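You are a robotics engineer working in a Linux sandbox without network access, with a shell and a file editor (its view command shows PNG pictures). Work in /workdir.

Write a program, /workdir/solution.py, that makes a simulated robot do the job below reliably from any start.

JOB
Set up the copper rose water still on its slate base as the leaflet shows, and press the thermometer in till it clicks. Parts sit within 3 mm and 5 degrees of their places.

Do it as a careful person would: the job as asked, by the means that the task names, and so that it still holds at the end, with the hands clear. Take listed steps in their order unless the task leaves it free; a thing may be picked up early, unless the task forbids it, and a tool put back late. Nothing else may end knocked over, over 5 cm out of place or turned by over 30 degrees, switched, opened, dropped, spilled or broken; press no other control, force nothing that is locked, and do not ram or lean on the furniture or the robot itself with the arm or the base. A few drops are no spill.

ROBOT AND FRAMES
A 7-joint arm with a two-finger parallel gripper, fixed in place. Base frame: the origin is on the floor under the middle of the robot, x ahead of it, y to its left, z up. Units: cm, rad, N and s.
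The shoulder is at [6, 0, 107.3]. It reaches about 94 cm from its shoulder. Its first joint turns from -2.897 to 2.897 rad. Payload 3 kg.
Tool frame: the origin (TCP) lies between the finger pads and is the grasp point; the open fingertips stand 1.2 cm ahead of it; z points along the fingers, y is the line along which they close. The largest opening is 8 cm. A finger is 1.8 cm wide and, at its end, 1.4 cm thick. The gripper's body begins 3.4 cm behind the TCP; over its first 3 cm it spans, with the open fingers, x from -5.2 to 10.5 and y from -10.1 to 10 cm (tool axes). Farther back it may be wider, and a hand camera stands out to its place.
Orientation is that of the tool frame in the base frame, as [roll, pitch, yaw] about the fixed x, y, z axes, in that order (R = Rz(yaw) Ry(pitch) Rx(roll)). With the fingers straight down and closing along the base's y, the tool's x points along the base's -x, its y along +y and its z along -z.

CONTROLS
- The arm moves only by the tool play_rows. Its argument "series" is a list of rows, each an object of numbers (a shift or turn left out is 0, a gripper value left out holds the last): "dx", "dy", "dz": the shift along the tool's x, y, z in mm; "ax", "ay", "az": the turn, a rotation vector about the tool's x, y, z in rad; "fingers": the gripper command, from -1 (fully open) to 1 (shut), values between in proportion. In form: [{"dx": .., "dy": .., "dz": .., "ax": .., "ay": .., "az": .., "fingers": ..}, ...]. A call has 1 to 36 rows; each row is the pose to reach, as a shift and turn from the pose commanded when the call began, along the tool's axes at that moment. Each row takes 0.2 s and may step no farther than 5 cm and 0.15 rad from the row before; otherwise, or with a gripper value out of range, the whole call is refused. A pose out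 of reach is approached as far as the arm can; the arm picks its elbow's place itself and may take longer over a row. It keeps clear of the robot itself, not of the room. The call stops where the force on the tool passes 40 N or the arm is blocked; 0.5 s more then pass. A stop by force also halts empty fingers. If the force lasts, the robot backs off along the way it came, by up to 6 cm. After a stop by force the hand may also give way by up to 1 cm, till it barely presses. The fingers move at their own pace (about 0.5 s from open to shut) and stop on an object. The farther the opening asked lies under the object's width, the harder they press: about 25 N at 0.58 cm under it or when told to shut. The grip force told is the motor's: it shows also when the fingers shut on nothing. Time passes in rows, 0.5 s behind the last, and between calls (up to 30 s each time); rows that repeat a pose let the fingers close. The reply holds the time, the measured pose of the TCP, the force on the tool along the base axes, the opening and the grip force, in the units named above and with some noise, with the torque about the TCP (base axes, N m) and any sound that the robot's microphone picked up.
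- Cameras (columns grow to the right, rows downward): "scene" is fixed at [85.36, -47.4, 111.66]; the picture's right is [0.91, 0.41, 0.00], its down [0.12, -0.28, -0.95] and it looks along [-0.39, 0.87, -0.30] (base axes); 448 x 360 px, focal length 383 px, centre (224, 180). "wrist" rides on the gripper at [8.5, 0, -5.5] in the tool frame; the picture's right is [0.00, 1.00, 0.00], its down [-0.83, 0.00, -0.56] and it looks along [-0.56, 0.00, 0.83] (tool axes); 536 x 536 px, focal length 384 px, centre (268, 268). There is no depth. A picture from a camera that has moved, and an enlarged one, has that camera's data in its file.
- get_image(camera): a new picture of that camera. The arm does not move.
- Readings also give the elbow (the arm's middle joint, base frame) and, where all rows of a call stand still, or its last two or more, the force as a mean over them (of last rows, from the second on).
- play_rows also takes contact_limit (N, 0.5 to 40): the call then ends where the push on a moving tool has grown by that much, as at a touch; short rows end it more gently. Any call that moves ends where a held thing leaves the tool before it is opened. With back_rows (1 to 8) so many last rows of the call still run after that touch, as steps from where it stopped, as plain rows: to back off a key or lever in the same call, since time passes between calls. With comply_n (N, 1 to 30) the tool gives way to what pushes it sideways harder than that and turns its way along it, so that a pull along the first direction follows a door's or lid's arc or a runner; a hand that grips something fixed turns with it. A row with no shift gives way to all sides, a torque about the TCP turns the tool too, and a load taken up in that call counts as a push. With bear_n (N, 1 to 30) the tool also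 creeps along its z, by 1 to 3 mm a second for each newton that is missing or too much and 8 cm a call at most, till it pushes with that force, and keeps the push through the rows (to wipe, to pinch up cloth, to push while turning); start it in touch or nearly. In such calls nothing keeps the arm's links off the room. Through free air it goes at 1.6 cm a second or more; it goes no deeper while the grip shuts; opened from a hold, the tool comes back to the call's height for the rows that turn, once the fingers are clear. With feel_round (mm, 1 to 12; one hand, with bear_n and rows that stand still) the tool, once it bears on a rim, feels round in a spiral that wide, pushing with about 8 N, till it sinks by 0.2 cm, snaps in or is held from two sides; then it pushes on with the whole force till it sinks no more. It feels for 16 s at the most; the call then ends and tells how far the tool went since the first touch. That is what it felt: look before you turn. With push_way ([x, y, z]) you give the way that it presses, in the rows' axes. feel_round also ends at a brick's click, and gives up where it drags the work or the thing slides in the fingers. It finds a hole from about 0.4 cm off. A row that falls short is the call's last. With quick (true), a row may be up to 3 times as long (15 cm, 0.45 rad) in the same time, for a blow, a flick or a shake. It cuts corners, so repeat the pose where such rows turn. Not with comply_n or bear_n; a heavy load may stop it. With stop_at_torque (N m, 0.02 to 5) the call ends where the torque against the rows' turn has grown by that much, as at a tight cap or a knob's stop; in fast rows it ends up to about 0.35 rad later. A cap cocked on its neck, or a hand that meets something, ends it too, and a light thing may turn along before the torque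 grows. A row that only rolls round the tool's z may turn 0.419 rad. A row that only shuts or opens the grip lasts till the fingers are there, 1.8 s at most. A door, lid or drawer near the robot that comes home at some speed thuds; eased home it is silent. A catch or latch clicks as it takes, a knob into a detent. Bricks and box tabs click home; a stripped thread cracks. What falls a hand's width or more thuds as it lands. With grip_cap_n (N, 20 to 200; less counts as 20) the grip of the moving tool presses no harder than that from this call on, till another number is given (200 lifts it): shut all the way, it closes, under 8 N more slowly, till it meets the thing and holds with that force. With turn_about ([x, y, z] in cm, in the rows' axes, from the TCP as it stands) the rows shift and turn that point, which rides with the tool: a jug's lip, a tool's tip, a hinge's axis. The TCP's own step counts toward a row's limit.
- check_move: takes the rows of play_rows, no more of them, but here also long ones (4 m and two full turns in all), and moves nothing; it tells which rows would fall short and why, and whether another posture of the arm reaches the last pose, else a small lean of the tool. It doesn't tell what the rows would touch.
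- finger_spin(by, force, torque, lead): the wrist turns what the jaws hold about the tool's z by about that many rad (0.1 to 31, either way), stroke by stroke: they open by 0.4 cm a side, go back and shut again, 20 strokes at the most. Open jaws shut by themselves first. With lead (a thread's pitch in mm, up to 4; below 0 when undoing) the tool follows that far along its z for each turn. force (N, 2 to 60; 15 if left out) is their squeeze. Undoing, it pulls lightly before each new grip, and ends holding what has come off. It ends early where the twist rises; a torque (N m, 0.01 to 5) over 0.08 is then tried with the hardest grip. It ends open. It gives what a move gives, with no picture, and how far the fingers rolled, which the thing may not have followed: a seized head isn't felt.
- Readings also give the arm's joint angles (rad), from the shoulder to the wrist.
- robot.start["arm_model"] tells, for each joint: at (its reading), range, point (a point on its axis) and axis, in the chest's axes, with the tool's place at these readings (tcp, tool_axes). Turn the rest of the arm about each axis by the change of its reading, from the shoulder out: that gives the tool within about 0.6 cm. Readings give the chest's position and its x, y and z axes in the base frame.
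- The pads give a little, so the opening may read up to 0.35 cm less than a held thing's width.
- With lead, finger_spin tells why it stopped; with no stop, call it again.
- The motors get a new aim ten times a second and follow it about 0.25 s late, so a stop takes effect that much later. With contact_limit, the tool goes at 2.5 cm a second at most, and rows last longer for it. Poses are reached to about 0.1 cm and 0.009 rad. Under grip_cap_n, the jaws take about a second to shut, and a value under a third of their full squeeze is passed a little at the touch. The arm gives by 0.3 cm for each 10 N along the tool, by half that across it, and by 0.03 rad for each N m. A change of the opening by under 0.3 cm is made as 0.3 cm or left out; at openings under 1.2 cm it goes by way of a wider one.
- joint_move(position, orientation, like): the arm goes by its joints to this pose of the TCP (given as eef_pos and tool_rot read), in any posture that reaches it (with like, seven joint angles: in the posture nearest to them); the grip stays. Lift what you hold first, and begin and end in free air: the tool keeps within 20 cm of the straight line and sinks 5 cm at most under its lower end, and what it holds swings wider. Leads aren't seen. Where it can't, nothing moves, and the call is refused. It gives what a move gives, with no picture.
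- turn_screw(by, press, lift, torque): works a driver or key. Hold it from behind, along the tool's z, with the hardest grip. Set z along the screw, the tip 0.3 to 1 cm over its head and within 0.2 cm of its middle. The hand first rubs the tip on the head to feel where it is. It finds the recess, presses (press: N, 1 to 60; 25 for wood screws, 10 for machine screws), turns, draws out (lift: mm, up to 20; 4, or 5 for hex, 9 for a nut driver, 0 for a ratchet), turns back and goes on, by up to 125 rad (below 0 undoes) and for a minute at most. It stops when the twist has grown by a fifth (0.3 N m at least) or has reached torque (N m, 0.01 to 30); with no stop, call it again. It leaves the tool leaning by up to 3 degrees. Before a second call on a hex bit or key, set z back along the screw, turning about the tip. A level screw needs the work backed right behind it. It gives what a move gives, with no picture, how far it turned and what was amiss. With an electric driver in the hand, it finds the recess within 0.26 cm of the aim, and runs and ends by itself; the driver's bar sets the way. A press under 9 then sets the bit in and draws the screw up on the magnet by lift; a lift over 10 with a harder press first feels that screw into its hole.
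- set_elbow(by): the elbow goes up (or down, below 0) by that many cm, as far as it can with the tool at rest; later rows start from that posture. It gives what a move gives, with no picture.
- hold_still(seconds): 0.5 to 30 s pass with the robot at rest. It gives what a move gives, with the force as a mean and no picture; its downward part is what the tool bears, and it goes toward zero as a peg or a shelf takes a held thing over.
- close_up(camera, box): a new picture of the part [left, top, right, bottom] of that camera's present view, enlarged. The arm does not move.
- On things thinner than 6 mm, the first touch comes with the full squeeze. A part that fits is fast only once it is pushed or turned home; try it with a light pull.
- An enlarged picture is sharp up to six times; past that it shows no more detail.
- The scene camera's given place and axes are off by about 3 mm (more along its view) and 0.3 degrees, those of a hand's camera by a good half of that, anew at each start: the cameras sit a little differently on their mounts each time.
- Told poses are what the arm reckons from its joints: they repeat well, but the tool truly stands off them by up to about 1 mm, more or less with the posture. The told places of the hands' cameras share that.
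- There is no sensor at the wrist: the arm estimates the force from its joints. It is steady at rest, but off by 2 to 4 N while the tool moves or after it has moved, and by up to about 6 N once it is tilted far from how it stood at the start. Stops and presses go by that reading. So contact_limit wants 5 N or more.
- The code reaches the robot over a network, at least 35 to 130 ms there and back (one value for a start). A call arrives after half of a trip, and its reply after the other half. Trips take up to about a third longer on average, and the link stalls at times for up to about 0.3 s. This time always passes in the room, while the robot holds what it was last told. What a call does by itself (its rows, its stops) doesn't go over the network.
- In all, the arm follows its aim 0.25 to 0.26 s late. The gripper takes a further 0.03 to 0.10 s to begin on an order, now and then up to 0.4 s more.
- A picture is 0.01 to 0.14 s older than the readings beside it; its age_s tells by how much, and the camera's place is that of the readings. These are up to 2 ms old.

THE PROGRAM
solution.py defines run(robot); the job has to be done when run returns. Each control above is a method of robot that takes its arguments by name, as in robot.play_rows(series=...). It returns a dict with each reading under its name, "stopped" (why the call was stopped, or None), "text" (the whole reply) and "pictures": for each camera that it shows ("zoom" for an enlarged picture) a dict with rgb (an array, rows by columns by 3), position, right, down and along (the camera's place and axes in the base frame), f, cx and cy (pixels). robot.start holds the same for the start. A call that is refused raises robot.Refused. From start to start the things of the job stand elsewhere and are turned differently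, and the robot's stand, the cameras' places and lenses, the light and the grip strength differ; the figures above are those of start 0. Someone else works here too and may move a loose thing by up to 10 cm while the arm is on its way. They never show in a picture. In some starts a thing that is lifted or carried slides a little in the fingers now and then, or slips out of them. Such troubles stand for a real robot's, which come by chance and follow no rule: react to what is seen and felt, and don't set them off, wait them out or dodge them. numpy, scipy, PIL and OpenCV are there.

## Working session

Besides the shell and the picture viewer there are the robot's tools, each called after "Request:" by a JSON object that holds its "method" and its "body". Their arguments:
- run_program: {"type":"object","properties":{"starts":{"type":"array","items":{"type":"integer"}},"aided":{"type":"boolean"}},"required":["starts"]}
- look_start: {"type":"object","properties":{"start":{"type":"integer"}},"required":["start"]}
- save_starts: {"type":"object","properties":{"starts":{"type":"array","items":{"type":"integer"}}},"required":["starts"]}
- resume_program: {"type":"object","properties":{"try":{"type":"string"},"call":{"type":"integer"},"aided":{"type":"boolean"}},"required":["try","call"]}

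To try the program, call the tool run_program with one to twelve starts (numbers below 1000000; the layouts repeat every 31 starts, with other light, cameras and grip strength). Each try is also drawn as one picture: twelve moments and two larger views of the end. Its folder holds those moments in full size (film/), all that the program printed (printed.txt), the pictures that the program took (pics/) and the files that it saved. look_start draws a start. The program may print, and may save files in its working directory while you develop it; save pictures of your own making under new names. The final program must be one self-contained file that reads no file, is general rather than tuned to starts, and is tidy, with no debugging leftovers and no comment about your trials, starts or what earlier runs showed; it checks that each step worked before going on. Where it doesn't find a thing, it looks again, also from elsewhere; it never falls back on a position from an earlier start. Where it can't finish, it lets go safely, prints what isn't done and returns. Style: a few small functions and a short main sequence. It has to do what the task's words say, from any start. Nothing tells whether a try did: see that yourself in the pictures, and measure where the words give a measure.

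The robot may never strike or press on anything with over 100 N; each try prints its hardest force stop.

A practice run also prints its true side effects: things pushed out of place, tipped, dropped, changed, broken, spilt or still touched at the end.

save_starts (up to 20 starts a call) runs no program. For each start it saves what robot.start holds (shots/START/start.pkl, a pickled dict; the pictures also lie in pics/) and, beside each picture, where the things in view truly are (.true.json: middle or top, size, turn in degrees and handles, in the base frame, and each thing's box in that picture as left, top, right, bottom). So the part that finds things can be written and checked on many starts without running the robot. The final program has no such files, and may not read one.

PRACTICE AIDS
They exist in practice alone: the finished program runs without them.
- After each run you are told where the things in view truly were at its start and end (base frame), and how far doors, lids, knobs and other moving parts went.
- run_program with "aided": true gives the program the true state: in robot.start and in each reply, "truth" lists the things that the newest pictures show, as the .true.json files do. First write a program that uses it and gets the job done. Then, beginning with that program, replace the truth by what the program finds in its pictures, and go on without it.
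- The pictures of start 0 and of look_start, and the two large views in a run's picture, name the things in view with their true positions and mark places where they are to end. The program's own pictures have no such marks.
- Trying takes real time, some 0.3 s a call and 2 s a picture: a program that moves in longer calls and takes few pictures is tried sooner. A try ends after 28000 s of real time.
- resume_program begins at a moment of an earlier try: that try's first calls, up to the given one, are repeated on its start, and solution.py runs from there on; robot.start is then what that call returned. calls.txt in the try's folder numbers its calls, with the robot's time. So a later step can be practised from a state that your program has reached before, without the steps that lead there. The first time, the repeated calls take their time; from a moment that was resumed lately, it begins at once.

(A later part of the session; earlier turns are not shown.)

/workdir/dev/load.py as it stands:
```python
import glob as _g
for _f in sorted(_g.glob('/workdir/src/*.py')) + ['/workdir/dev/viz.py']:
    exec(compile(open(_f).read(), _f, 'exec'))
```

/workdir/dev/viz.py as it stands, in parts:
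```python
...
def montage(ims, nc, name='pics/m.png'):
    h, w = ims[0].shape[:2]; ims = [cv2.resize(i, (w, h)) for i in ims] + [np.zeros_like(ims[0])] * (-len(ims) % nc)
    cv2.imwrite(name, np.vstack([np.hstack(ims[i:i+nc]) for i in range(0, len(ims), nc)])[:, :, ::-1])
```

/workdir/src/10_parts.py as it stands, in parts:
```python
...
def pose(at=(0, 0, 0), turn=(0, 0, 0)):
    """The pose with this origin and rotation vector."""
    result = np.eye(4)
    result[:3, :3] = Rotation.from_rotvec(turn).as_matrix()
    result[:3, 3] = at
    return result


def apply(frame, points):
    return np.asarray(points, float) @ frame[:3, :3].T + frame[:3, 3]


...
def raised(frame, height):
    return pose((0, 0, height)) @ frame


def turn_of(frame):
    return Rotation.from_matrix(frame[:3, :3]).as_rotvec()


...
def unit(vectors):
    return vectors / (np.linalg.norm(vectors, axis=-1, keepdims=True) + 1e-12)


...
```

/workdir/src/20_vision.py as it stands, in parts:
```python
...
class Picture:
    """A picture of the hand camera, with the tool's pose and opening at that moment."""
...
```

View /workdir/pics/m.png

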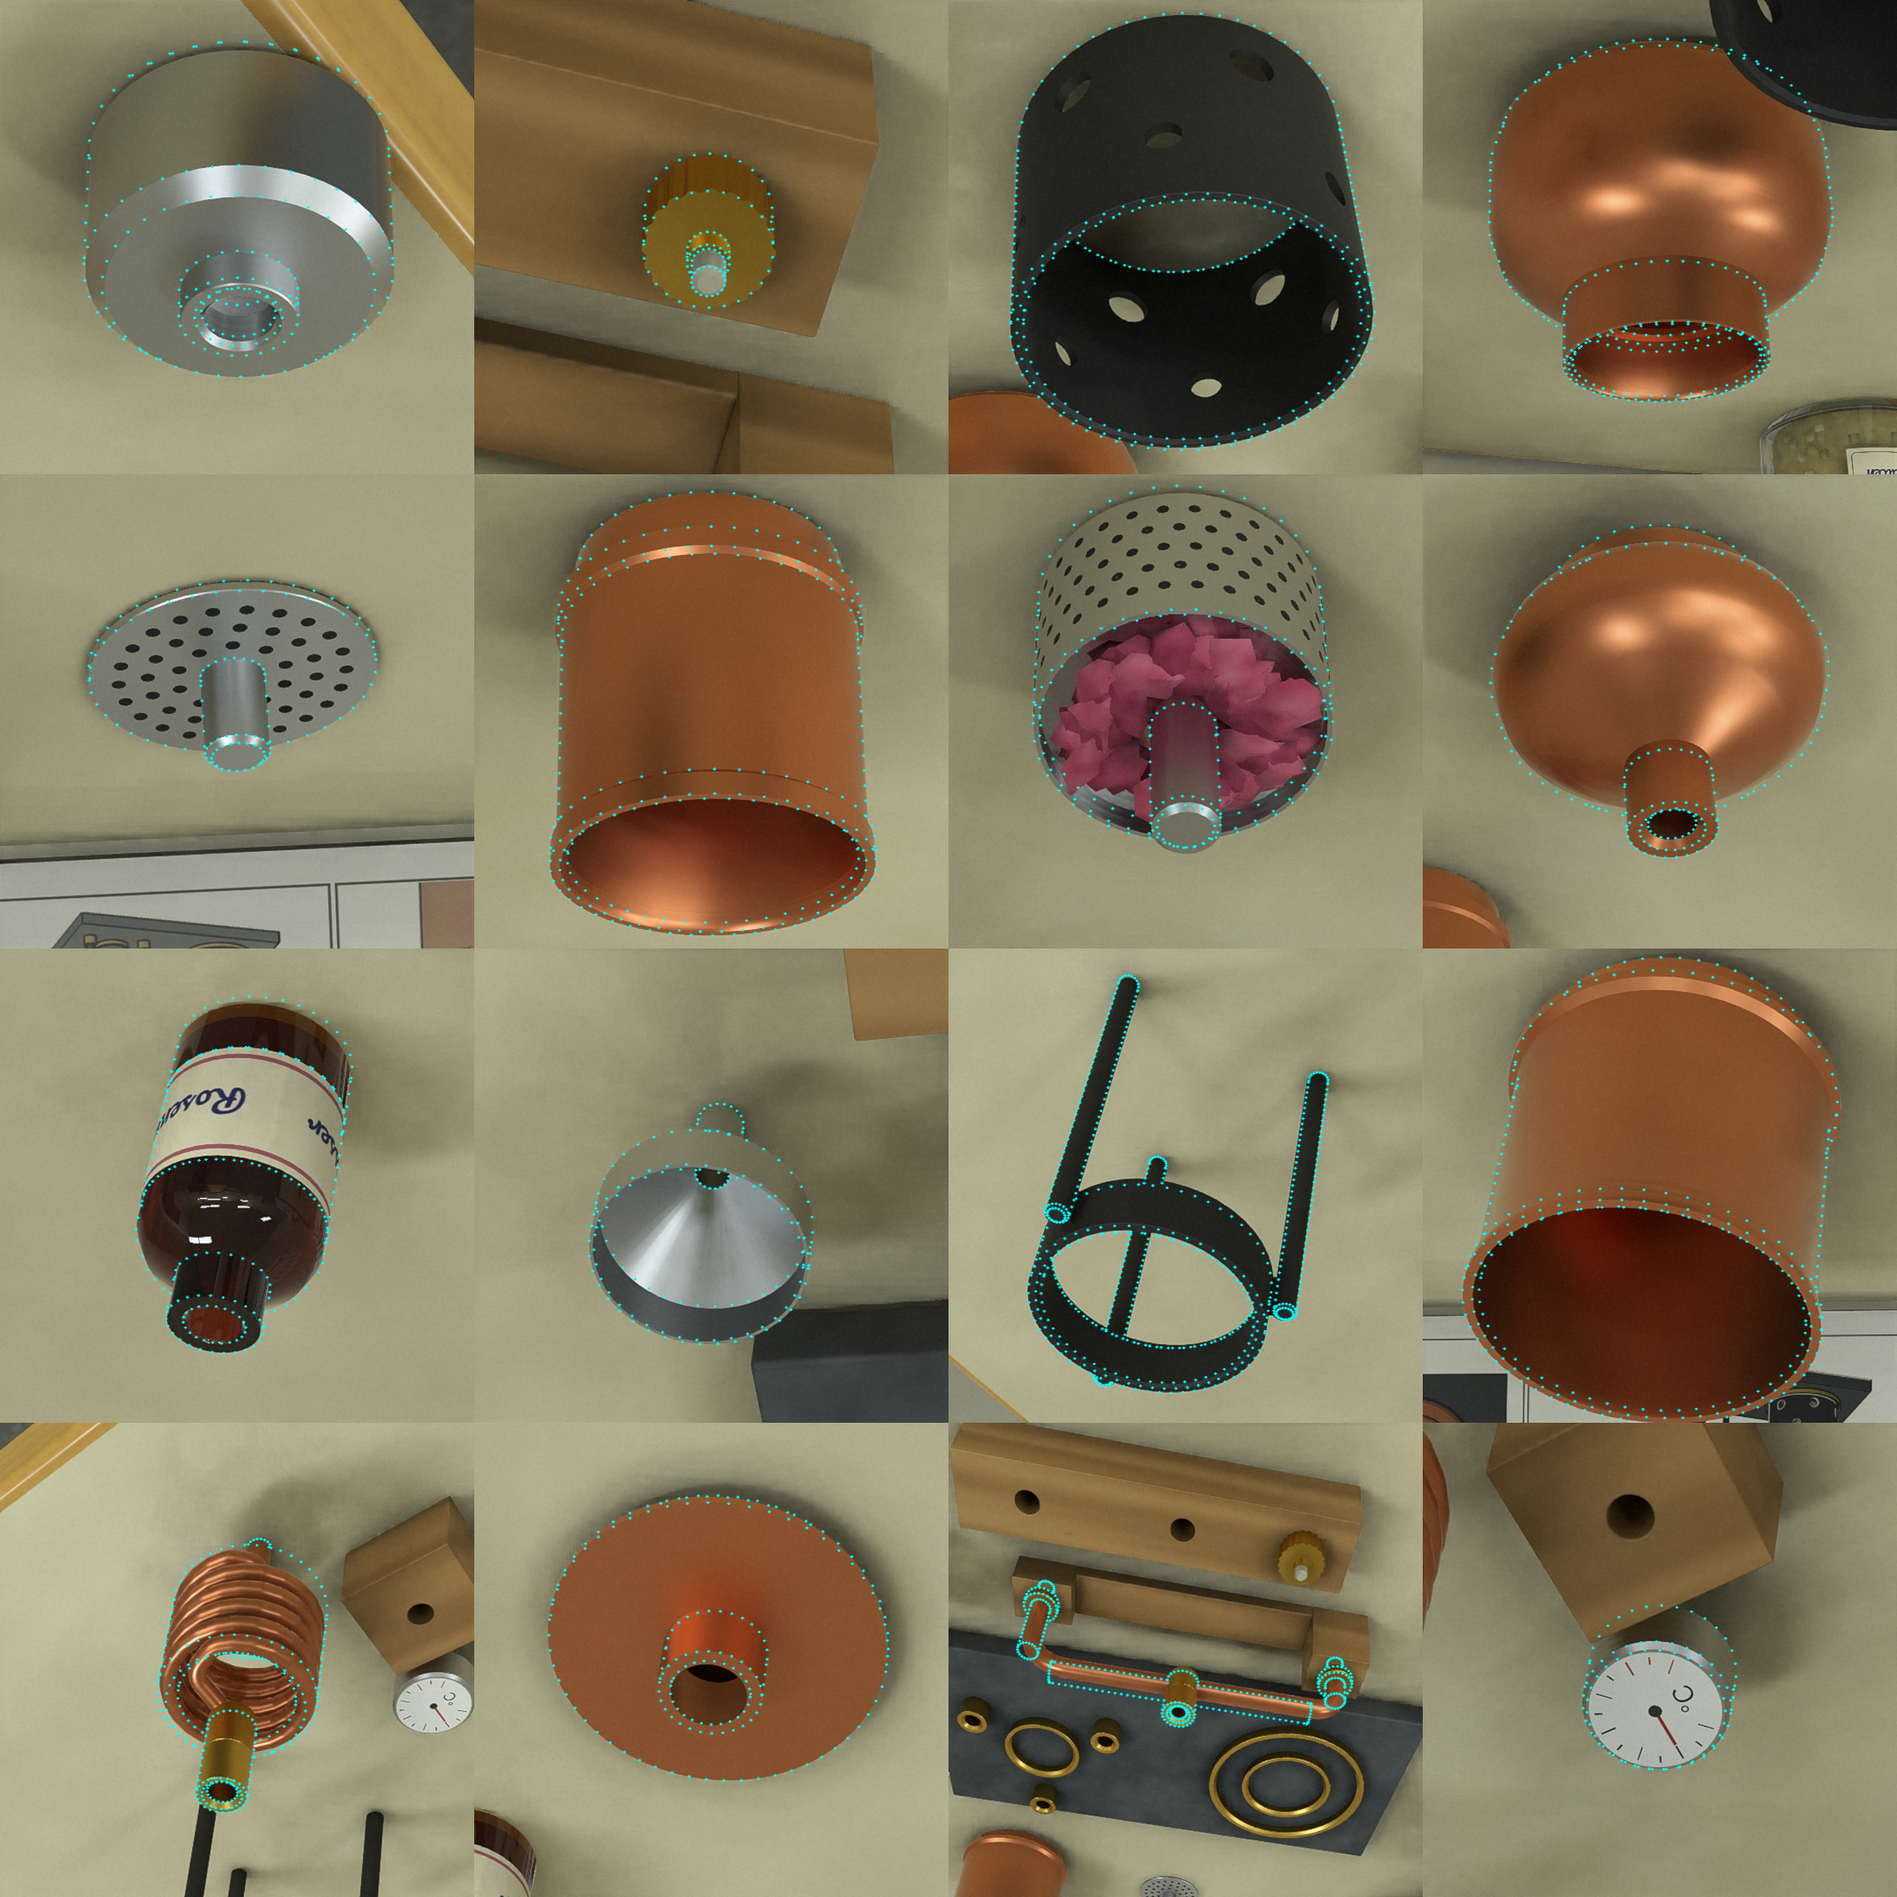

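```bash
cd /workdir && cat > src/30_arm.py <<'E'
# ---------------------------------------------------------------------------------------- the arm

SHOULDER = np.array([6.0, 0.0, 107.3])
UPPER_ARM, FOREARM, FOREARM_KINK, WRIST_BACK, WRIST_ASIDE = 32.66, 39.28, 0.212, 20.7, 8.8
CAMERA = pose((8.5, 0, -5.5), (0, -0.5978, 0)) @ pose(turn=(0, 0, np.pi / 2))
UP = np.array([0.0, 0.0, 1.0])


def tool_pose(at, heading, tilt=0.0):
    """Fingers down, the camera looking along heading; tilt swings the fingertips that way."""
    return pose(at, (0, 0, heading)) @ pose(turn=(0, np.pi - tilt, 0))


def bearing(point):
    return np.arctan2(point[1] - SHOULDER[1], point[0] - SHOULDER[0])


def polar(tool):
    """The tool's bearing, distance and height, its roll against that bearing, and the turn left over."""
    heading, side = np.arctan2(-tool[0, 1], tool[1, 1]), bearing(tool[:3, 3])
    roll = (heading - side + 2.36) % (2 * np.pi) - 2.36
    rest = turn_of(inv(tool_pose((0, 0, 0), heading)) @ tool)
    return np.r_[side, np.hypot(*(tool[:2, 3] - SHOULDER[:2])), tool[2, 3], roll, rest]


def from_polar(numbers):
    side, distance, height, roll = numbers[:4]
    at = (SHOULDER[0] + distance * np.cos(side), SHOULDER[1] + distance * np.sin(side), height)
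    return tool_pose(at, side + roll) @ pose(turn=numbers[4:])


def between(start, end, stride=3.5, turn=0.12):
    """Poses from start to end that swing round the shoulder and roll the way the wrist allows."""
    a, b = polar(start), polar(end)
    gap = np.abs(b - a)
    length = np.linalg.norm([gap[0] * max(a[1], b[1]), gap[1], gap[2]])
    angle = np.hypot(b[0] + b[3] - a[0] - a[3], np.linalg.norm(gap[4:]))
    count = int(max(length / stride, angle / turn)) + 1
    return [from_polar(a + (b - a) * k / count) for k in range(1, count + 1)]


def arm_balls(tool):
    """Balls (x, y, z, radius) round the wrist and forearm with the elbow up; None if out of reach."""
    ahead = tool[:3, 2]
    flange = tool[:3, 3] - WRIST_BACK * ahead
    axle = across = unit(np.cross(UP, flange - SHOULDER))
    for _ in range(6):
        outward = unit(np.cross(ahead, axle))
        wrist = flange - WRIST_ASIDE * outward
        span, line = np.linalg.norm(wrist - SHOULDER), unit(wrist - SHOULDER)
        across = unit(np.cross(UP, line))
        dip = FOREARM_KINK + np.arccos(np.clip((FOREARM ** 2 + span ** 2 - UPPER_ARM ** 2) / (2 * FOREARM * span), -1, 1))
        forearm = np.cos(dip) * line - np.sin(dip) * np.cross(line, across)
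        wanted = np.cross(forearm, ahead)
        axle = unit(axle + 2 * wanted * np.sign(wanted @ across))
    bend = np.arctan2(forearm @ outward, forearm @ ahead)
    roll = np.arctan2(np.cross(axle, tool[:3, 1]) @ ahead, axle @ tool[:3, 1])
    if not (23 < span < 71.3 and bend > -0.4 and axle @ across > 0.6 and abs(axle @ forearm) < 0.15 and not 1.85 < roll < 2.85):
        return None
    balls = [(flange + 7 * ahead, 5.5), (flange, 5.5), (wrist, 5.5), (wrist + 7.5 * axle, 5.5),
             (wrist - 10 * forearm + 8 * axle, 4.5), (wrist - 20 * forearm + 4 * axle, 6), (wrist - 29 * forearm, 6.5)]
    return np.array([[*centre, radius] for centre, radius in balls])


def grid(*axes):
    return np.stack(np.meshgrid(*axes), -1).reshape(-1, len(axes))


HAND_BALLS = np.vstack([grid([-1.2, 0, 1.2], np.linspace(-9.2, 9.2, 15), [-4.4], [1.4]),
                        grid([-1.6, 1.6], np.linspace(-9.0, 9.0, 9), [-7, -10, -13], [1.9]),
                        grid([-4.2], [-0.8, 0.8], [-5.2, -7.2], [1.5]),
                        [[9.1, 0, -6.6, 2.5], [6.5, 0, -8, 1.2], [4.5, 0, -9, 1.2]]])
FINGER_BALLS = np.vstack([grid([-0.55, 0, 0.55], [0.35, 1.05], [0.85, 0.3, -0.3], [0.4]),
                          grid([-0.6, 0, 0.6], [1.35], [-1.2], [0.55]),
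                          grid([-0.55, 0.55], [1.9], [-2.0, -2.9], [0.8])])


def hand_balls(opening):
    finger = FINGER_BALLS + [0, opening / 2, 0, 0]
    return np.vstack([HAND_BALLS, finger, finger * [1, -1, 1, 1]])


def carried(frame, balls):
    return np.c_[apply(frame, balls[:, :3]), balls[:, 3]]


def clearance(balls, posts):
    """The least gap between balls and posts: upright tubes (x, y, inner radius, outer radius, top)."""
    if not len(posts):
        return np.inf
    distance = np.hypot(balls[:, :1] - posts[:, 0], balls[:, 1:2] - posts[:, 1])
    aside, above = np.maximum(distance - posts[:, 3], posts[:, 2] - distance), balls[:, 2:3] - posts[:, 4]
    gaps = np.hypot(np.maximum(aside, 0), np.maximum(above, 0)) + np.minimum(np.maximum(aside, above), 0)
    return (gaps - balls[:, 3:]).min()


class Hand:
    """The robot's moves and pictures, in terms of poses."""

    def __init__(self, robot):
        self.robot, self.mount, self.sounds = robot, np.eye(4), ""
        self.note(robot.start)

    def note(self, reply):
        self.tool = pose(reply["eef_pos"], Rotation.from_euler("xyz", reply["tool_rot"]).as_rotvec())
        self.opening, self.reply = reply["grip_width"], reply
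        return reply

    def rows(self, poses):
        steps = [inv(self.tool) @ p for p in poses]
        return [dict(zip(("dx", "dy", "dz", "ax", "ay", "az"), map(float, [*(10 * s[:3, 3]), *turn_of(s)]))) for s in steps]

    def follow(self, poses, opening=None, **options):
        """Goes through the poses. Returns whether nothing stopped it."""
        while poses:
            count = next((k for k, p in enumerate(poses[:36]) if np.linalg.norm(turn_of(inv(self.tool) @ p)) > 2.6), 36)
            rows, poses = self.rows(poses[:count]), poses[count:]
            if opening is not None:
                rows = [dict(row, fingers=float(np.clip(1 - opening / 4, -1, 1))) for row in rows]
            if self.note(self.robot.play_rows(series=rows, **options))["stopped"]:
                return False
        return True

    def go(self, goal, stride=3.5, opening=None, **options):
        return self.follow(between(self.tool, goal, stride) + [goal], opening, **options)

    def look(self, around=None):
        """A picture at rest, enlarged to the points around if they are given."""
        if around is None:
            data = self.robot.get_image(camera="wrist")["pictures"]["wrist"]
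        else:
            lens = self.robot.start["pictures"]["wrist"]
            local, size = apply(inv(self.tool @ CAMERA), around), lens["rgb"].shape[0]
            pixels = np.clip(lens["f"] * local[:, :2] / np.maximum(local[:, 2:], 1) + size / 2, 0, size)
            width = int(np.clip(np.ptp(pixels, axis=0).max(), size / 3, size))
            corner = np.clip((pixels.min(0) + pixels.max(0) - width) / 2, 0, size - width).astype(int).tolist()
            box = corner + [corner[0] + width, corner[1] + width]
            data = self.robot.close_up(camera="wrist", box=box)["pictures"]["zoom"]
        return Picture(data, self.tool, self.opening, self.mount)


E
cat > dev/log.py <<'E'
import pickle, time, json
np.set_printoptions(precision=2, suppress=True, linewidth=200)
LONG = dict(zip(['burner','wick','ring','boiler','sieve','column','basket','helmet','bottle','funnel','tripod','pot','coil','lid','pipe','thermometer'],
 ['spirit burner','wick holder','stove ring','copper boiler','sieve plate','copper column','petal basket','copper helmet','rose water bottle','steel funnel','tripod','cooler pot','cooling coil','cooler lid','swan neck pipe','dial thermometer']))
def true_pose(x):
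    c = np.array([*x['centre'][:2], x['foot_top_z'][0]]); a = np.radians(x['yaw'])
    F = pose(c, (0, 0, a))
    if x['name'] == 'tripod': F = F @ pose((0, -0.47, 0))
    return F
class Tap:
    """dev only: records every call"""
    def __init__(s, robot):
        s._r = robot; s.start = robot.start; s.Refused = robot.Refused; s.log = []; s.tag = ''; s.last = robot.start; s.truth = robot.start.get('truth')
    def __getattr__(s, name):
        f = getattr(s._r, name)
        def call(**kw):
            r = f(**kw)
            if 'eef_pos' in r: s.last = r
            if r.get('truth'): s.truth = r['truth']
            e = dict(n=len(s.log) + 1, name=name, tag=s.tag, kw={k: v for k, v in kw.items() if k != 'series'}, rows=len(kw.get('series', [])), truth=r.get('truth') if r['pictures'] else None,
                     state={k: v for k, v in s.last.items() if k not in ('pictures', 'truth', 'text', 'arm_model')}, text=r['text'])
            for p in r['pictures'].values(): e['pic'] = {k: v for k, v in p.items() if k != 'rgb'}
            s.log.append(e)
            return r
        return call
    def save(s): pickle.dump(s.log, open('log.pkl', 'wb'))
E
cat >> dev/viz.py <<'E'
def load_run(d):
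    """returns the call log of a run; pic(e) makes the Picture of an entry"""
    L = pickle.load(open(d + '/log.pkl', 'rb'))
    for e in L: e['dir'] = d
    return L
def pic(e, mount=np.eye(4)):
    f = glob.glob('%s/pics/%03d_*.png' % (e['dir'], e['n']))[0]
    d = dict(e['pic'], rgb=cv2.imread(f)[:, :, ::-1].copy()); st = e['state']
    p = Picture(d, pose(st['eef_pos'], Rotation.from_euler('xyz', st['tool_rot']).as_rotvec()), st['grip_width'], mount); p.raw = d['rgb']
    return p
def truth_of(e): 
    t = {x['name']: x for x in e['truth']}
    return {n: true_pose(t[l]) for n, l in LONG.items() if l in t}
E
cat > dev/e5.py <<'E'
def view(target, heading, tilt, dist, off=0.0):
    T = tool_pose((0, 0, 0), heading, tilt); C = T @ CAMERA
    d = C[:3, :3] @ [0, np.sin(off), np.cos(off)]
    T[:3, 3] = target - dist * d - C[:3, 3]
    return T
def run(robot):
    robot = Tap(robot); H = Hand(robot)
    print(np.abs(H.tool @ CAMERA - Picture(robot.start['pictures']['wrist'], H.tool, 8, np.eye(4)).told).max())
    t = {x['name']: x for x in robot.start['truth']}
    P = true_pose(t['swan neck pipe']); P[2, 3] = 74
    c = apply(P, [0, 10, 1.2]); az = bearing(c)
    def go(T, tag, around=None):
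        if arm_balls(T) is None: print('unreachable', tag); return
        hi = lambda X: raised(X, max(0, 99 - X[2, 3]))
        H.follow(between(H.tool, hi(H.tool)) + between(hi(H.tool), hi(T)) + between(hi(T), T) + [T, T])
        err = np.abs((H.tool - T)[:3, 3]).max()
        if err > 0.15: print('short', tag, err, H.reply['text'][:200])
        robot.tag = tag; H.look(around); robot.tag = ''
    for roll, tilt, d, off in [(0, 0, 28, -.1), (-1.57, 0, 28, -.1), (1.57, 0, 28, -.1), (3.1, 0, 28, -.1), (3.1, -.6, 40, -.1), (1.57, -.3, 40, -.1), (0, -.3, 40, -.1), (0, 0.3, 35, 0)]:
        go(view(c, az + roll, tilt, d, off), 'slate')
    for x in (-7.75, 7.75):
        c1 = apply(P, [x, 10, 1.2])
        for roll in (0, 1.57, 3.1):
            go(view(c1, az + roll, 0, 21, -.1), 'slate', c1 + grid([-6, 6], [-6, 6], [0]))
    for n in SHAPES:
        t = {x['name']: x for x in robot.truth}; x = t[LONG[n]]
        c = np.array(x['centre']); az = bearing(c); s = np.array(x['size']) / 2 + .7
        if n == 'pipe': s[1] = s[0]
        box = c + grid([-s[0], s[0]], [-s[1], s[1]], [-s[2], s[2]])
        for roll, tilt, off in ((0, 0.3, -.1), (1.6, 0, -.3), (3.1, -0.35, -.3), (-1.5, 0.0, 0.1)):
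            d = 20
            while view(c, az + roll, tilt, d, off)[2, 3] < 92: d += 1
            go(view(c, az + roll, tilt, d, off), n, box)
    r = robot.check_move(series=H.rows([tool_pose((95, 0, 80), 0), tool_pose((28, 0, 78), 0), tool_pose((50, 0, 90), 0)])); print({k: v for k, v in r.items() if k != 'truth'})
    robot.save()
E
cat src/*.py dev/log.py dev/e5.py > solution.py
```

```text
(no output)
```

Request:
{"method": "run_program", "body": {"starts": [23,26], "aided": true}}

```text
start 23: the program ran to its end; ended at 398 s after 151 calls; force stops 0; side effects: none; picture: runs/008_start23/film.png
truly, at the start (base frame, cm): spirit burner middle [5.1, 47.6, 75.6], turned 30.0 degrees; wick holder middle [29.6, 27.4, 77.7], turned -45.0 degrees; stove ring middle [24.3, 49.7, 77.3], turned 128.0 degrees; copper boiler middle [46.6, 54.2, 77.8], turned -137.0 degrees; sieve plate middle [23.8, 29.5, 74.9], turned 137.0 degrees; copper column middle [23.3, 71.9, 77.1], turned -166.0 degrees; petal basket middle [30.2, 57.3, 76.8], turned 126.0 degrees; copper helmet middle [12.5, 56.8, 77.1], turned 8.0 degrees; rose water bottle middle [45.7, 4.1, 77.4], turned -34.0 degrees; steel funnel middle [52.6, 43.7, 76.0], turned -81.0 degrees; tripod middle [71.0, 22.1, 80.2], turned 135.0 degrees; cooler pot middle [60.3, 15.0, 77.9], turned 51.0 degrees; cooling coil middle [17.9, 36.3, 79.7], turned -172.0 degrees; cooler lid middle [67.3, -0.6, 75.1], turned 102.0 degrees; swan neck pipe middle [37.0, 28.5, 78.5], turned -45.0 degrees; dial thermometer middle [44.0, 15.7, 75.3], turned 158.0 degrees
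truly, at the end (base frame, cm): spirit burner middle [5.1, 47.6, 75.6], turned 30.0 degrees; wick holder middle [29.6, 27.4, 77.7], turned -45.0 degrees; stove ring middle [24.3, 49.7, 77.3], turned 128.0 degrees; copper boiler middle [46.6, 54.2, 77.8], turned -137.0 degrees; sieve plate middle [23.8, 29.5, 74.9], turned 137.0 degrees; copper column middle [23.3, 71.9, 77.1], turned -166.0 degrees; petal basket middle [30.2, 57.3, 76.8], turned 126.0 degrees; copper helmet middle [12.5, 56.8, 77.1], turned 8.0 degrees; rose water bottle middle [45.7, 4.1, 77.4], turned -34.0 degrees; steel funnel middle [52.6, 43.7, 76.0], turned -81.0 degrees; tripod middle [71.0, 22.1, 80.2], turned 135.0 degrees; cooler pot middle [60.3, 15.0, 77.9], turned 51.0 degrees; cooling coil middle [17.9, 36.3, 79.7], turned -172.0 degrees; cooler lid middle [67.3, -0.6, 75.1], turned 102.0 degrees; swan neck pipe middle [37.0, 28.5, 78.5], turned -45.0 degrees; dial thermometer middle [44.0, 15.7, 75.3], turned 158.0 degrees
0.03298855502740139
unreachable slate
unreachable burner
unreachable wick
short wick 0.1545403282568394 clock: 90.7
eef_pos: [27.63, 28.77, 92.36]
tool_rot: [3.138, -0.004, -0.684]
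ft_force: [0.8, -0.7, 1.1]
mean force: [1.08, 0.05, 0.44]
ft_torque: [-0.01, 0.18, 0.15]
grip_width: 8.01
grip_force: 0.1
j
unreachable wick
unreachable sieve
unreachable sieve
unreachable bottle
short bottle 0.31834493486631743 clock: 242.4
eef_pos: [45.45, 6.17, 93.25]
tool_rot: [-3.14, -0.005, -1.435]
ft_force: [0.8, 0.6, -0.9]
mean force: [0.84, 0.64, -1.05]
ft_torque: [-0.08, 0.18, -0.03]
grip_width: 8.01
grip_force: 0.2
unreachable bottle
unreachable coil
unreachable coil
short lid 0.15778402432162864 clock: 346.5
eef_pos: [56.35, -0.52, 92.45]
tool_rot: [3.14, 0.297, 3.135]
ft_force: [1.2, -0.2, -1.9]
mean force: [1.35, -0.02, -1.53]
ft_torque: [0.05, 0.03, 0.31]
grip_width: 8.01
grip_force: 0.0
j
unreachable pipe
unreachable pipe
unreachable thermometer
unreachable thermometer
{'stopped': None, 'text': 'would fall short: row 1, 2, 3 (row 1: the arm is stretched; short by 9.4 cm and 0.175 rad; another posture of the arm reaches the last pose)', 'would fall short': 'row 1, 2, 3 (row 1: the arm is stretched; short by 9.4 cm and 0.175 rad; another posture of the arm reaches the last pose)', 'pictures': {}}

start 26: the program ran to its end; ended at 417 s after 157 calls; force stops 0; side effects: none; picture: runs/008_start26/film.png
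truly, at the start (base frame, cm): spirit burner middle [50.2, 47.9, 75.6], turned 55.0 degrees; wick holder middle [29.5, 27.4, 77.7], turned -45.0 degrees; stove ring middle [25.6, 48.6, 77.3], turned -57.0 degrees; copper boiler middle [34.1, 60.2, 77.8], turned 171.0 degrees; sieve plate middle [9.4, 47.4, 74.9], turned -141.0 degrees; copper column middle [18.6, 69.2, 77.1], turned 157.0 degrees; petal basket middle [-0.2, 56.5, 76.8], turned 2.0 degrees; copper helmet middle [17.6, 56.5, 77.1], turned -55.0 degrees; rose water bottle middle [48.8, 6.2, 77.4], turned -115.0 degrees; steel funnel middle [25.7, 24.1, 76.0], turned -34.0 degrees; tripod middle [64.1, 25.3, 80.2], turned 125.0 degrees; cooler pot middle [54.3, 15.8, 77.9], turned -38.0 degrees; cooling coil middle [41.8, 7.0, 76.4], turned 25.0 degrees; cooler lid middle [74.8, 1.8, 75.1], turned -164.0 degrees; swan neck pipe middle [37.0, 28.5, 78.5], turned -45.0 degrees; dial thermometer middle [58.6, -1.0, 75.3], turned -19.0 degrees
truly, at the end (base frame, cm): spirit burner middle [50.2, 47.9, 75.6], turned 55.0 degrees; wick holder middle [29.5, 27.4, 77.7], turned -45.0 degrees; stove ring middle [25.6, 48.6, 77.3], turned -57.0 degrees; copper boiler middle [34.1, 60.2, 77.8], turned 171.0 degrees; sieve plate middle [9.4, 47.4, 74.9], turned -141.0 degrees; copper column middle [18.6, 69.2, 77.1], turned 157.0 degrees; petal basket middle [-0.2, 56.5, 76.8], turned 2.0 degrees; copper helmet middle [17.6, 56.5, 77.1], turned -55.0 degrees; rose water bottle middle [48.8, 6.2, 77.4], turned -115.0 degrees; steel funnel middle [25.7, 24.1, 76.0], turned -34.0 degrees; tripod middle [64.1, 25.3, 80.2], turned 125.0 degrees; cooler pot middle [54.3, 15.8, 77.9], turned -38.0 degrees; cooling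 coil middle [41.8, 7.0, 76.4], turned 25.0 degrees; cooler lid middle [74.8, 1.8, 75.1], turned -164.0 degrees; swan neck pipe middle [37.0, 28.5, 78.5], turned -45.0 degrees; dial thermometer middle [58.6, -1.0, 75.3], turned -19.0 degrees
0.059999034094772696
unreachable slate
unreachable wick
unreachable wick
unreachable sieve
unreachable bottle
unreachable bottle
unreachable funnel
unreachable funnel
unreachable coil
unreachable coil
unreachable pipe
unreachable pipe
{'stopped': None, 'text': 'would fall short: row 1, 2, 3 (row 1: the arm is stretched; short by 9.1 cm and 0.349 rad; another posture of the arm reaches the last pose)', 'would fall short': 'row 1, 2, 3 (row 1: the arm is stretched; short by 9.1 cm and 0.349 rad; another posture of the arm reaches the last pose)', 'pictures': {}}
```

```bash
cd /workdir && python3 -c "
import json
for i in range(34):
    for x in json.load(open(f'shots/{i}/pics/000_scene.true.json'))['things']:
        if x['tilt'] or set(x)-{'name','centre','size','yaw','tilt','foot_top_z','box'}: print(i,x)
"
cat > /tmp/t2.py <<'E'
exec(open('/workdir/dev/load.py').read())
L=load_run('runs/008_start26')
ims=[pic(e).raw for e in L if 'pic' in e and e['tag']=='coil']+[pic(e).raw for e in L if 'pic' in e and e['tag']=='slate'][3:5]
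montage(ims,4)
E
python3 /tmp/t2.py
```

```text
5 {'name': 'steel funnel', 'centre': [50.8, 28.6, 75.3], 'size': [4.2, 4.2, 4.1], 'yaw': -156.0, 'tilt': 61, 'foot_top_z': [71.8, 78.9], 'box': [223, 223, 242, 242]}
26 {'name': 'cooling coil', 'centre': [41.8, 7.0, 76.4], 'size': [5.3, 5.3, 11.4], 'yaw': 25.0, 'tilt': 90, 'foot_top_z': [73.0, 79.9], 'box': [178, 214, 205, 248]}
29 {'name': 'steel funnel', 'centre': [44.7, -1.1, 75.3], 'size': [4.2, 4.2, 4.1], 'yaw': 33.0, 'tilt': 61, 'foot_top_z': [72.1, 78.6], 'box': [284, 218, 302, 234]}Traceback (most recent call last):
  File "/tmp/t2.py", line 3, in <module>
    ims=[pic(e).raw for e in L if 'pic' in e and e['tag']=='coil']+[pic(e).raw for e in L if 'pic' in e and e['tag']=='slate'][3:5]
         ~~~^^^
  File "/workdir/dev/viz.py", line 31, in pic
    f = glob.glob('%s/pics/%03d_*.png' % (e['dir'], e['n']))[0]
        ~~~~~~~~~~~~~~~~~~~~~~~~~~~~~~~~~~~~~~~~~~~~~~~~~~~~^^^
IndexError: list index out of range
```

View /workdir/pics/m.png

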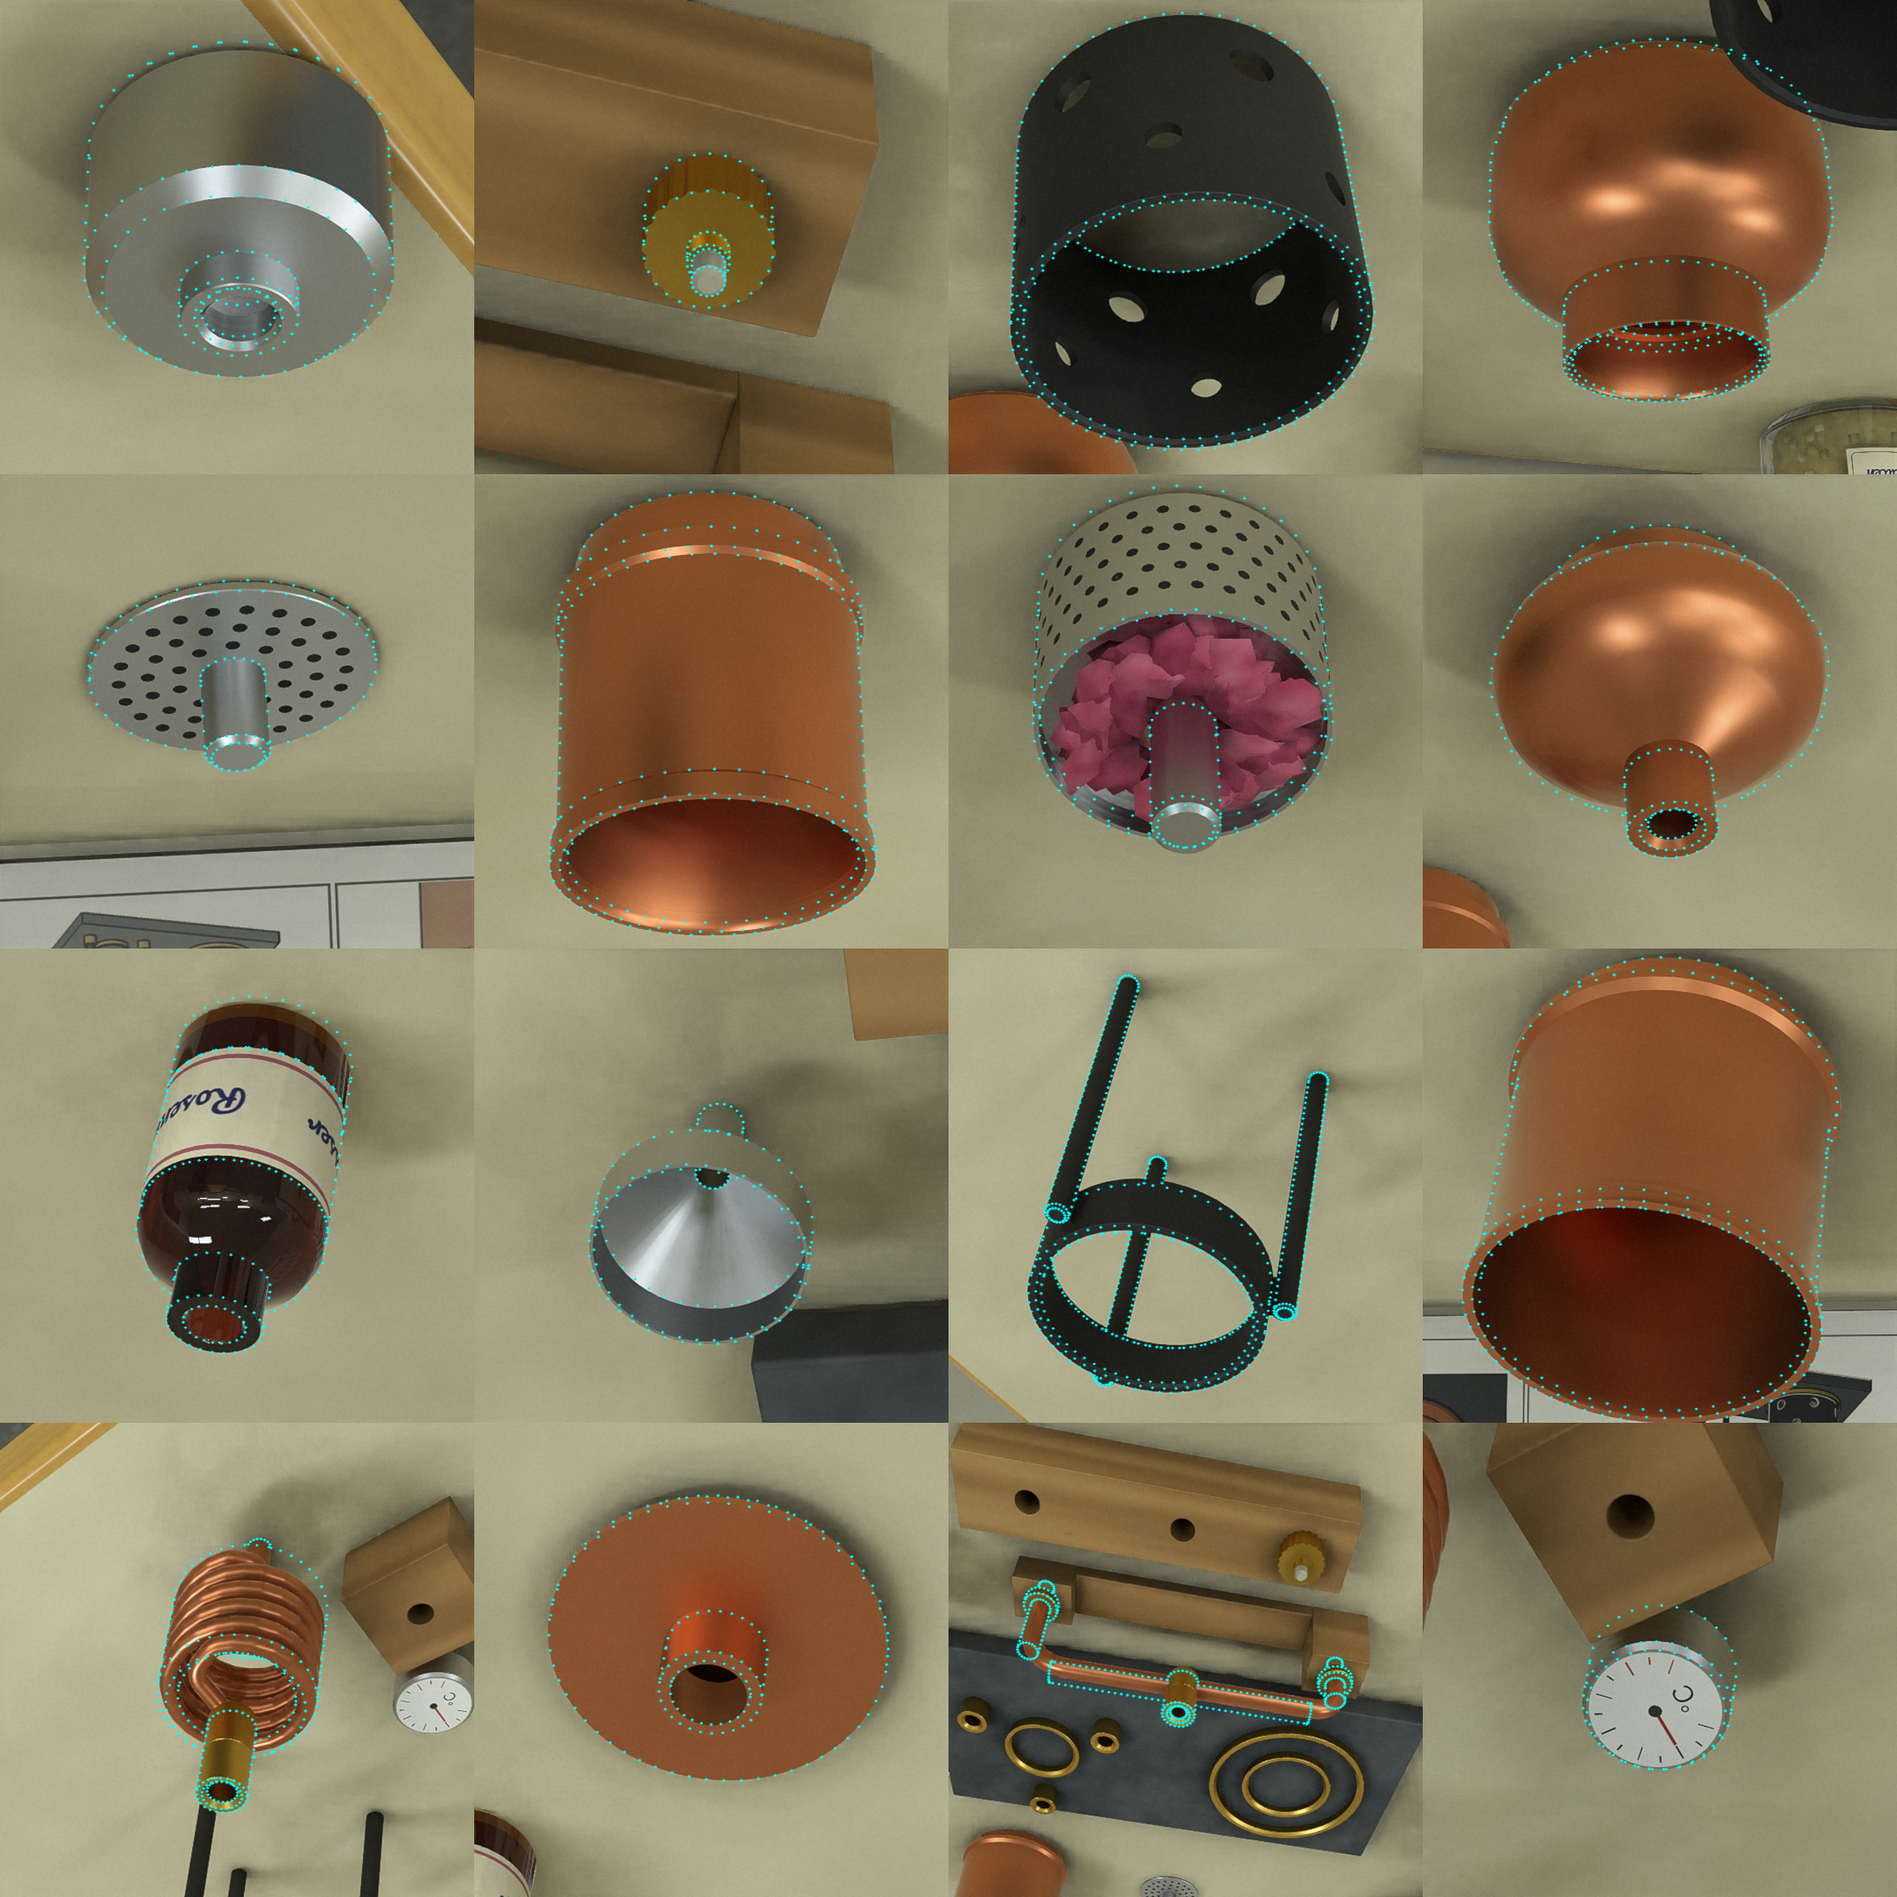

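```bash
cd /workdir
ls runs/008_start26/pics | head -12; ls runs/008_start26/pics | wc -l; head -8 runs/008_start26/calls.txt; python3 -c "
import pickle
L=pickle.load(open('runs/008_start26/log.pkl','rb'))
print([(e['n'],e['name']) for e in L[:8]], sum('pic' in e for e in L))"; ls runs/008_start26/pics | tail -4
```

```text
000_scene.json
000_scene.png
000_wrist.json
000_wrist.png
002_wrist.json
002_wrist.png
005_wrist.json
005_wrist.png
009_wrist.json
009_wrist.png
012_wrist.json
012_wrist.png
136
1 3.0 s play_rows
2 3.1 s get_image
3 7.8 s play_rows
4 7.9 s get_image
5 13.3 s play_rows
6 15.8 s play_rows
7 15.9 s get_image
8 20.4 s play_rows
[(1, 'play_rows'), (2, 'get_image'), (3, 'play_rows'), (4, 'get_image'), (5, 'play_rows'), (6, 'play_rows'), (7, 'get_image'), (8, 'play_rows')] 66
189_zoom.json
189_zoom.png
192_zoom.json
192_zoom.png
```

```bash
cd /workdir && python3 - <<'E'
s=open('dev/viz.py').read()
s=s.replace("""    for e in L: e['dir'] = d
""","""    files = sorted((f for f in glob.glob(d + '/pics/*.png') if int(f.split('/')[-1].split('_')[0]) > 0), key=lambda f: int(f.split('/')[-1].split('_')[0]))
    P = [e for e in L if 'pic' in e]
    for e, f in zip(P, files[len(files) - len(P):]): e['file'] = f
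""").replace("""    f = glob.glob('%s/pics/%03d_*.png' % (e['dir'], e['n']))[0]
""","""    f = e['file']
""")
open('dev/viz.py','w').write(s)
E
cat > /tmp/t2.py <<'E'
exec(open('/workdir/dev/load.py').read())
L=load_run('runs/008_start26')
ims=[pic(e).raw for e in L if 'pic' in e and e['tag']=='coil']+[pic(e).raw for e in L if 'pic' in e and e['tag']=='slate'][3:4]
montage(ims,3)
# slate relative to pipe
for run in ('runs/008_start26','runs/008_start23'):
    L=load_run(run); E=[e for e in L if 'pic' in e and e['tag']=='slate']
    P=truth_of(E[0])['pipe']; P[2,3]=74
    pics=[pic(e) for e in E]
    F,s=fit(pics[:4],SLATE,P@pose((0,10,1.2)),[2,2,.5,0,0,.05]); print(inv(P)@F,s)
E
python3 /tmp/t2.py
```

```text
[[ 1.    -0.001  0.     0.267]
 [ 0.001  1.     0.    10.42 ]
 [ 0.     0.     1.     1.785]
 [ 0.     0.     0.     1.   ]] 0.5398159120573011
[[ 1.     0.017  0.     0.317]
 [-0.017  1.     0.    10.496]
 [ 0.     0.     1.     1.814]
 [ 0.     0.     0.     1.   ]] 0.47452417664971724
```

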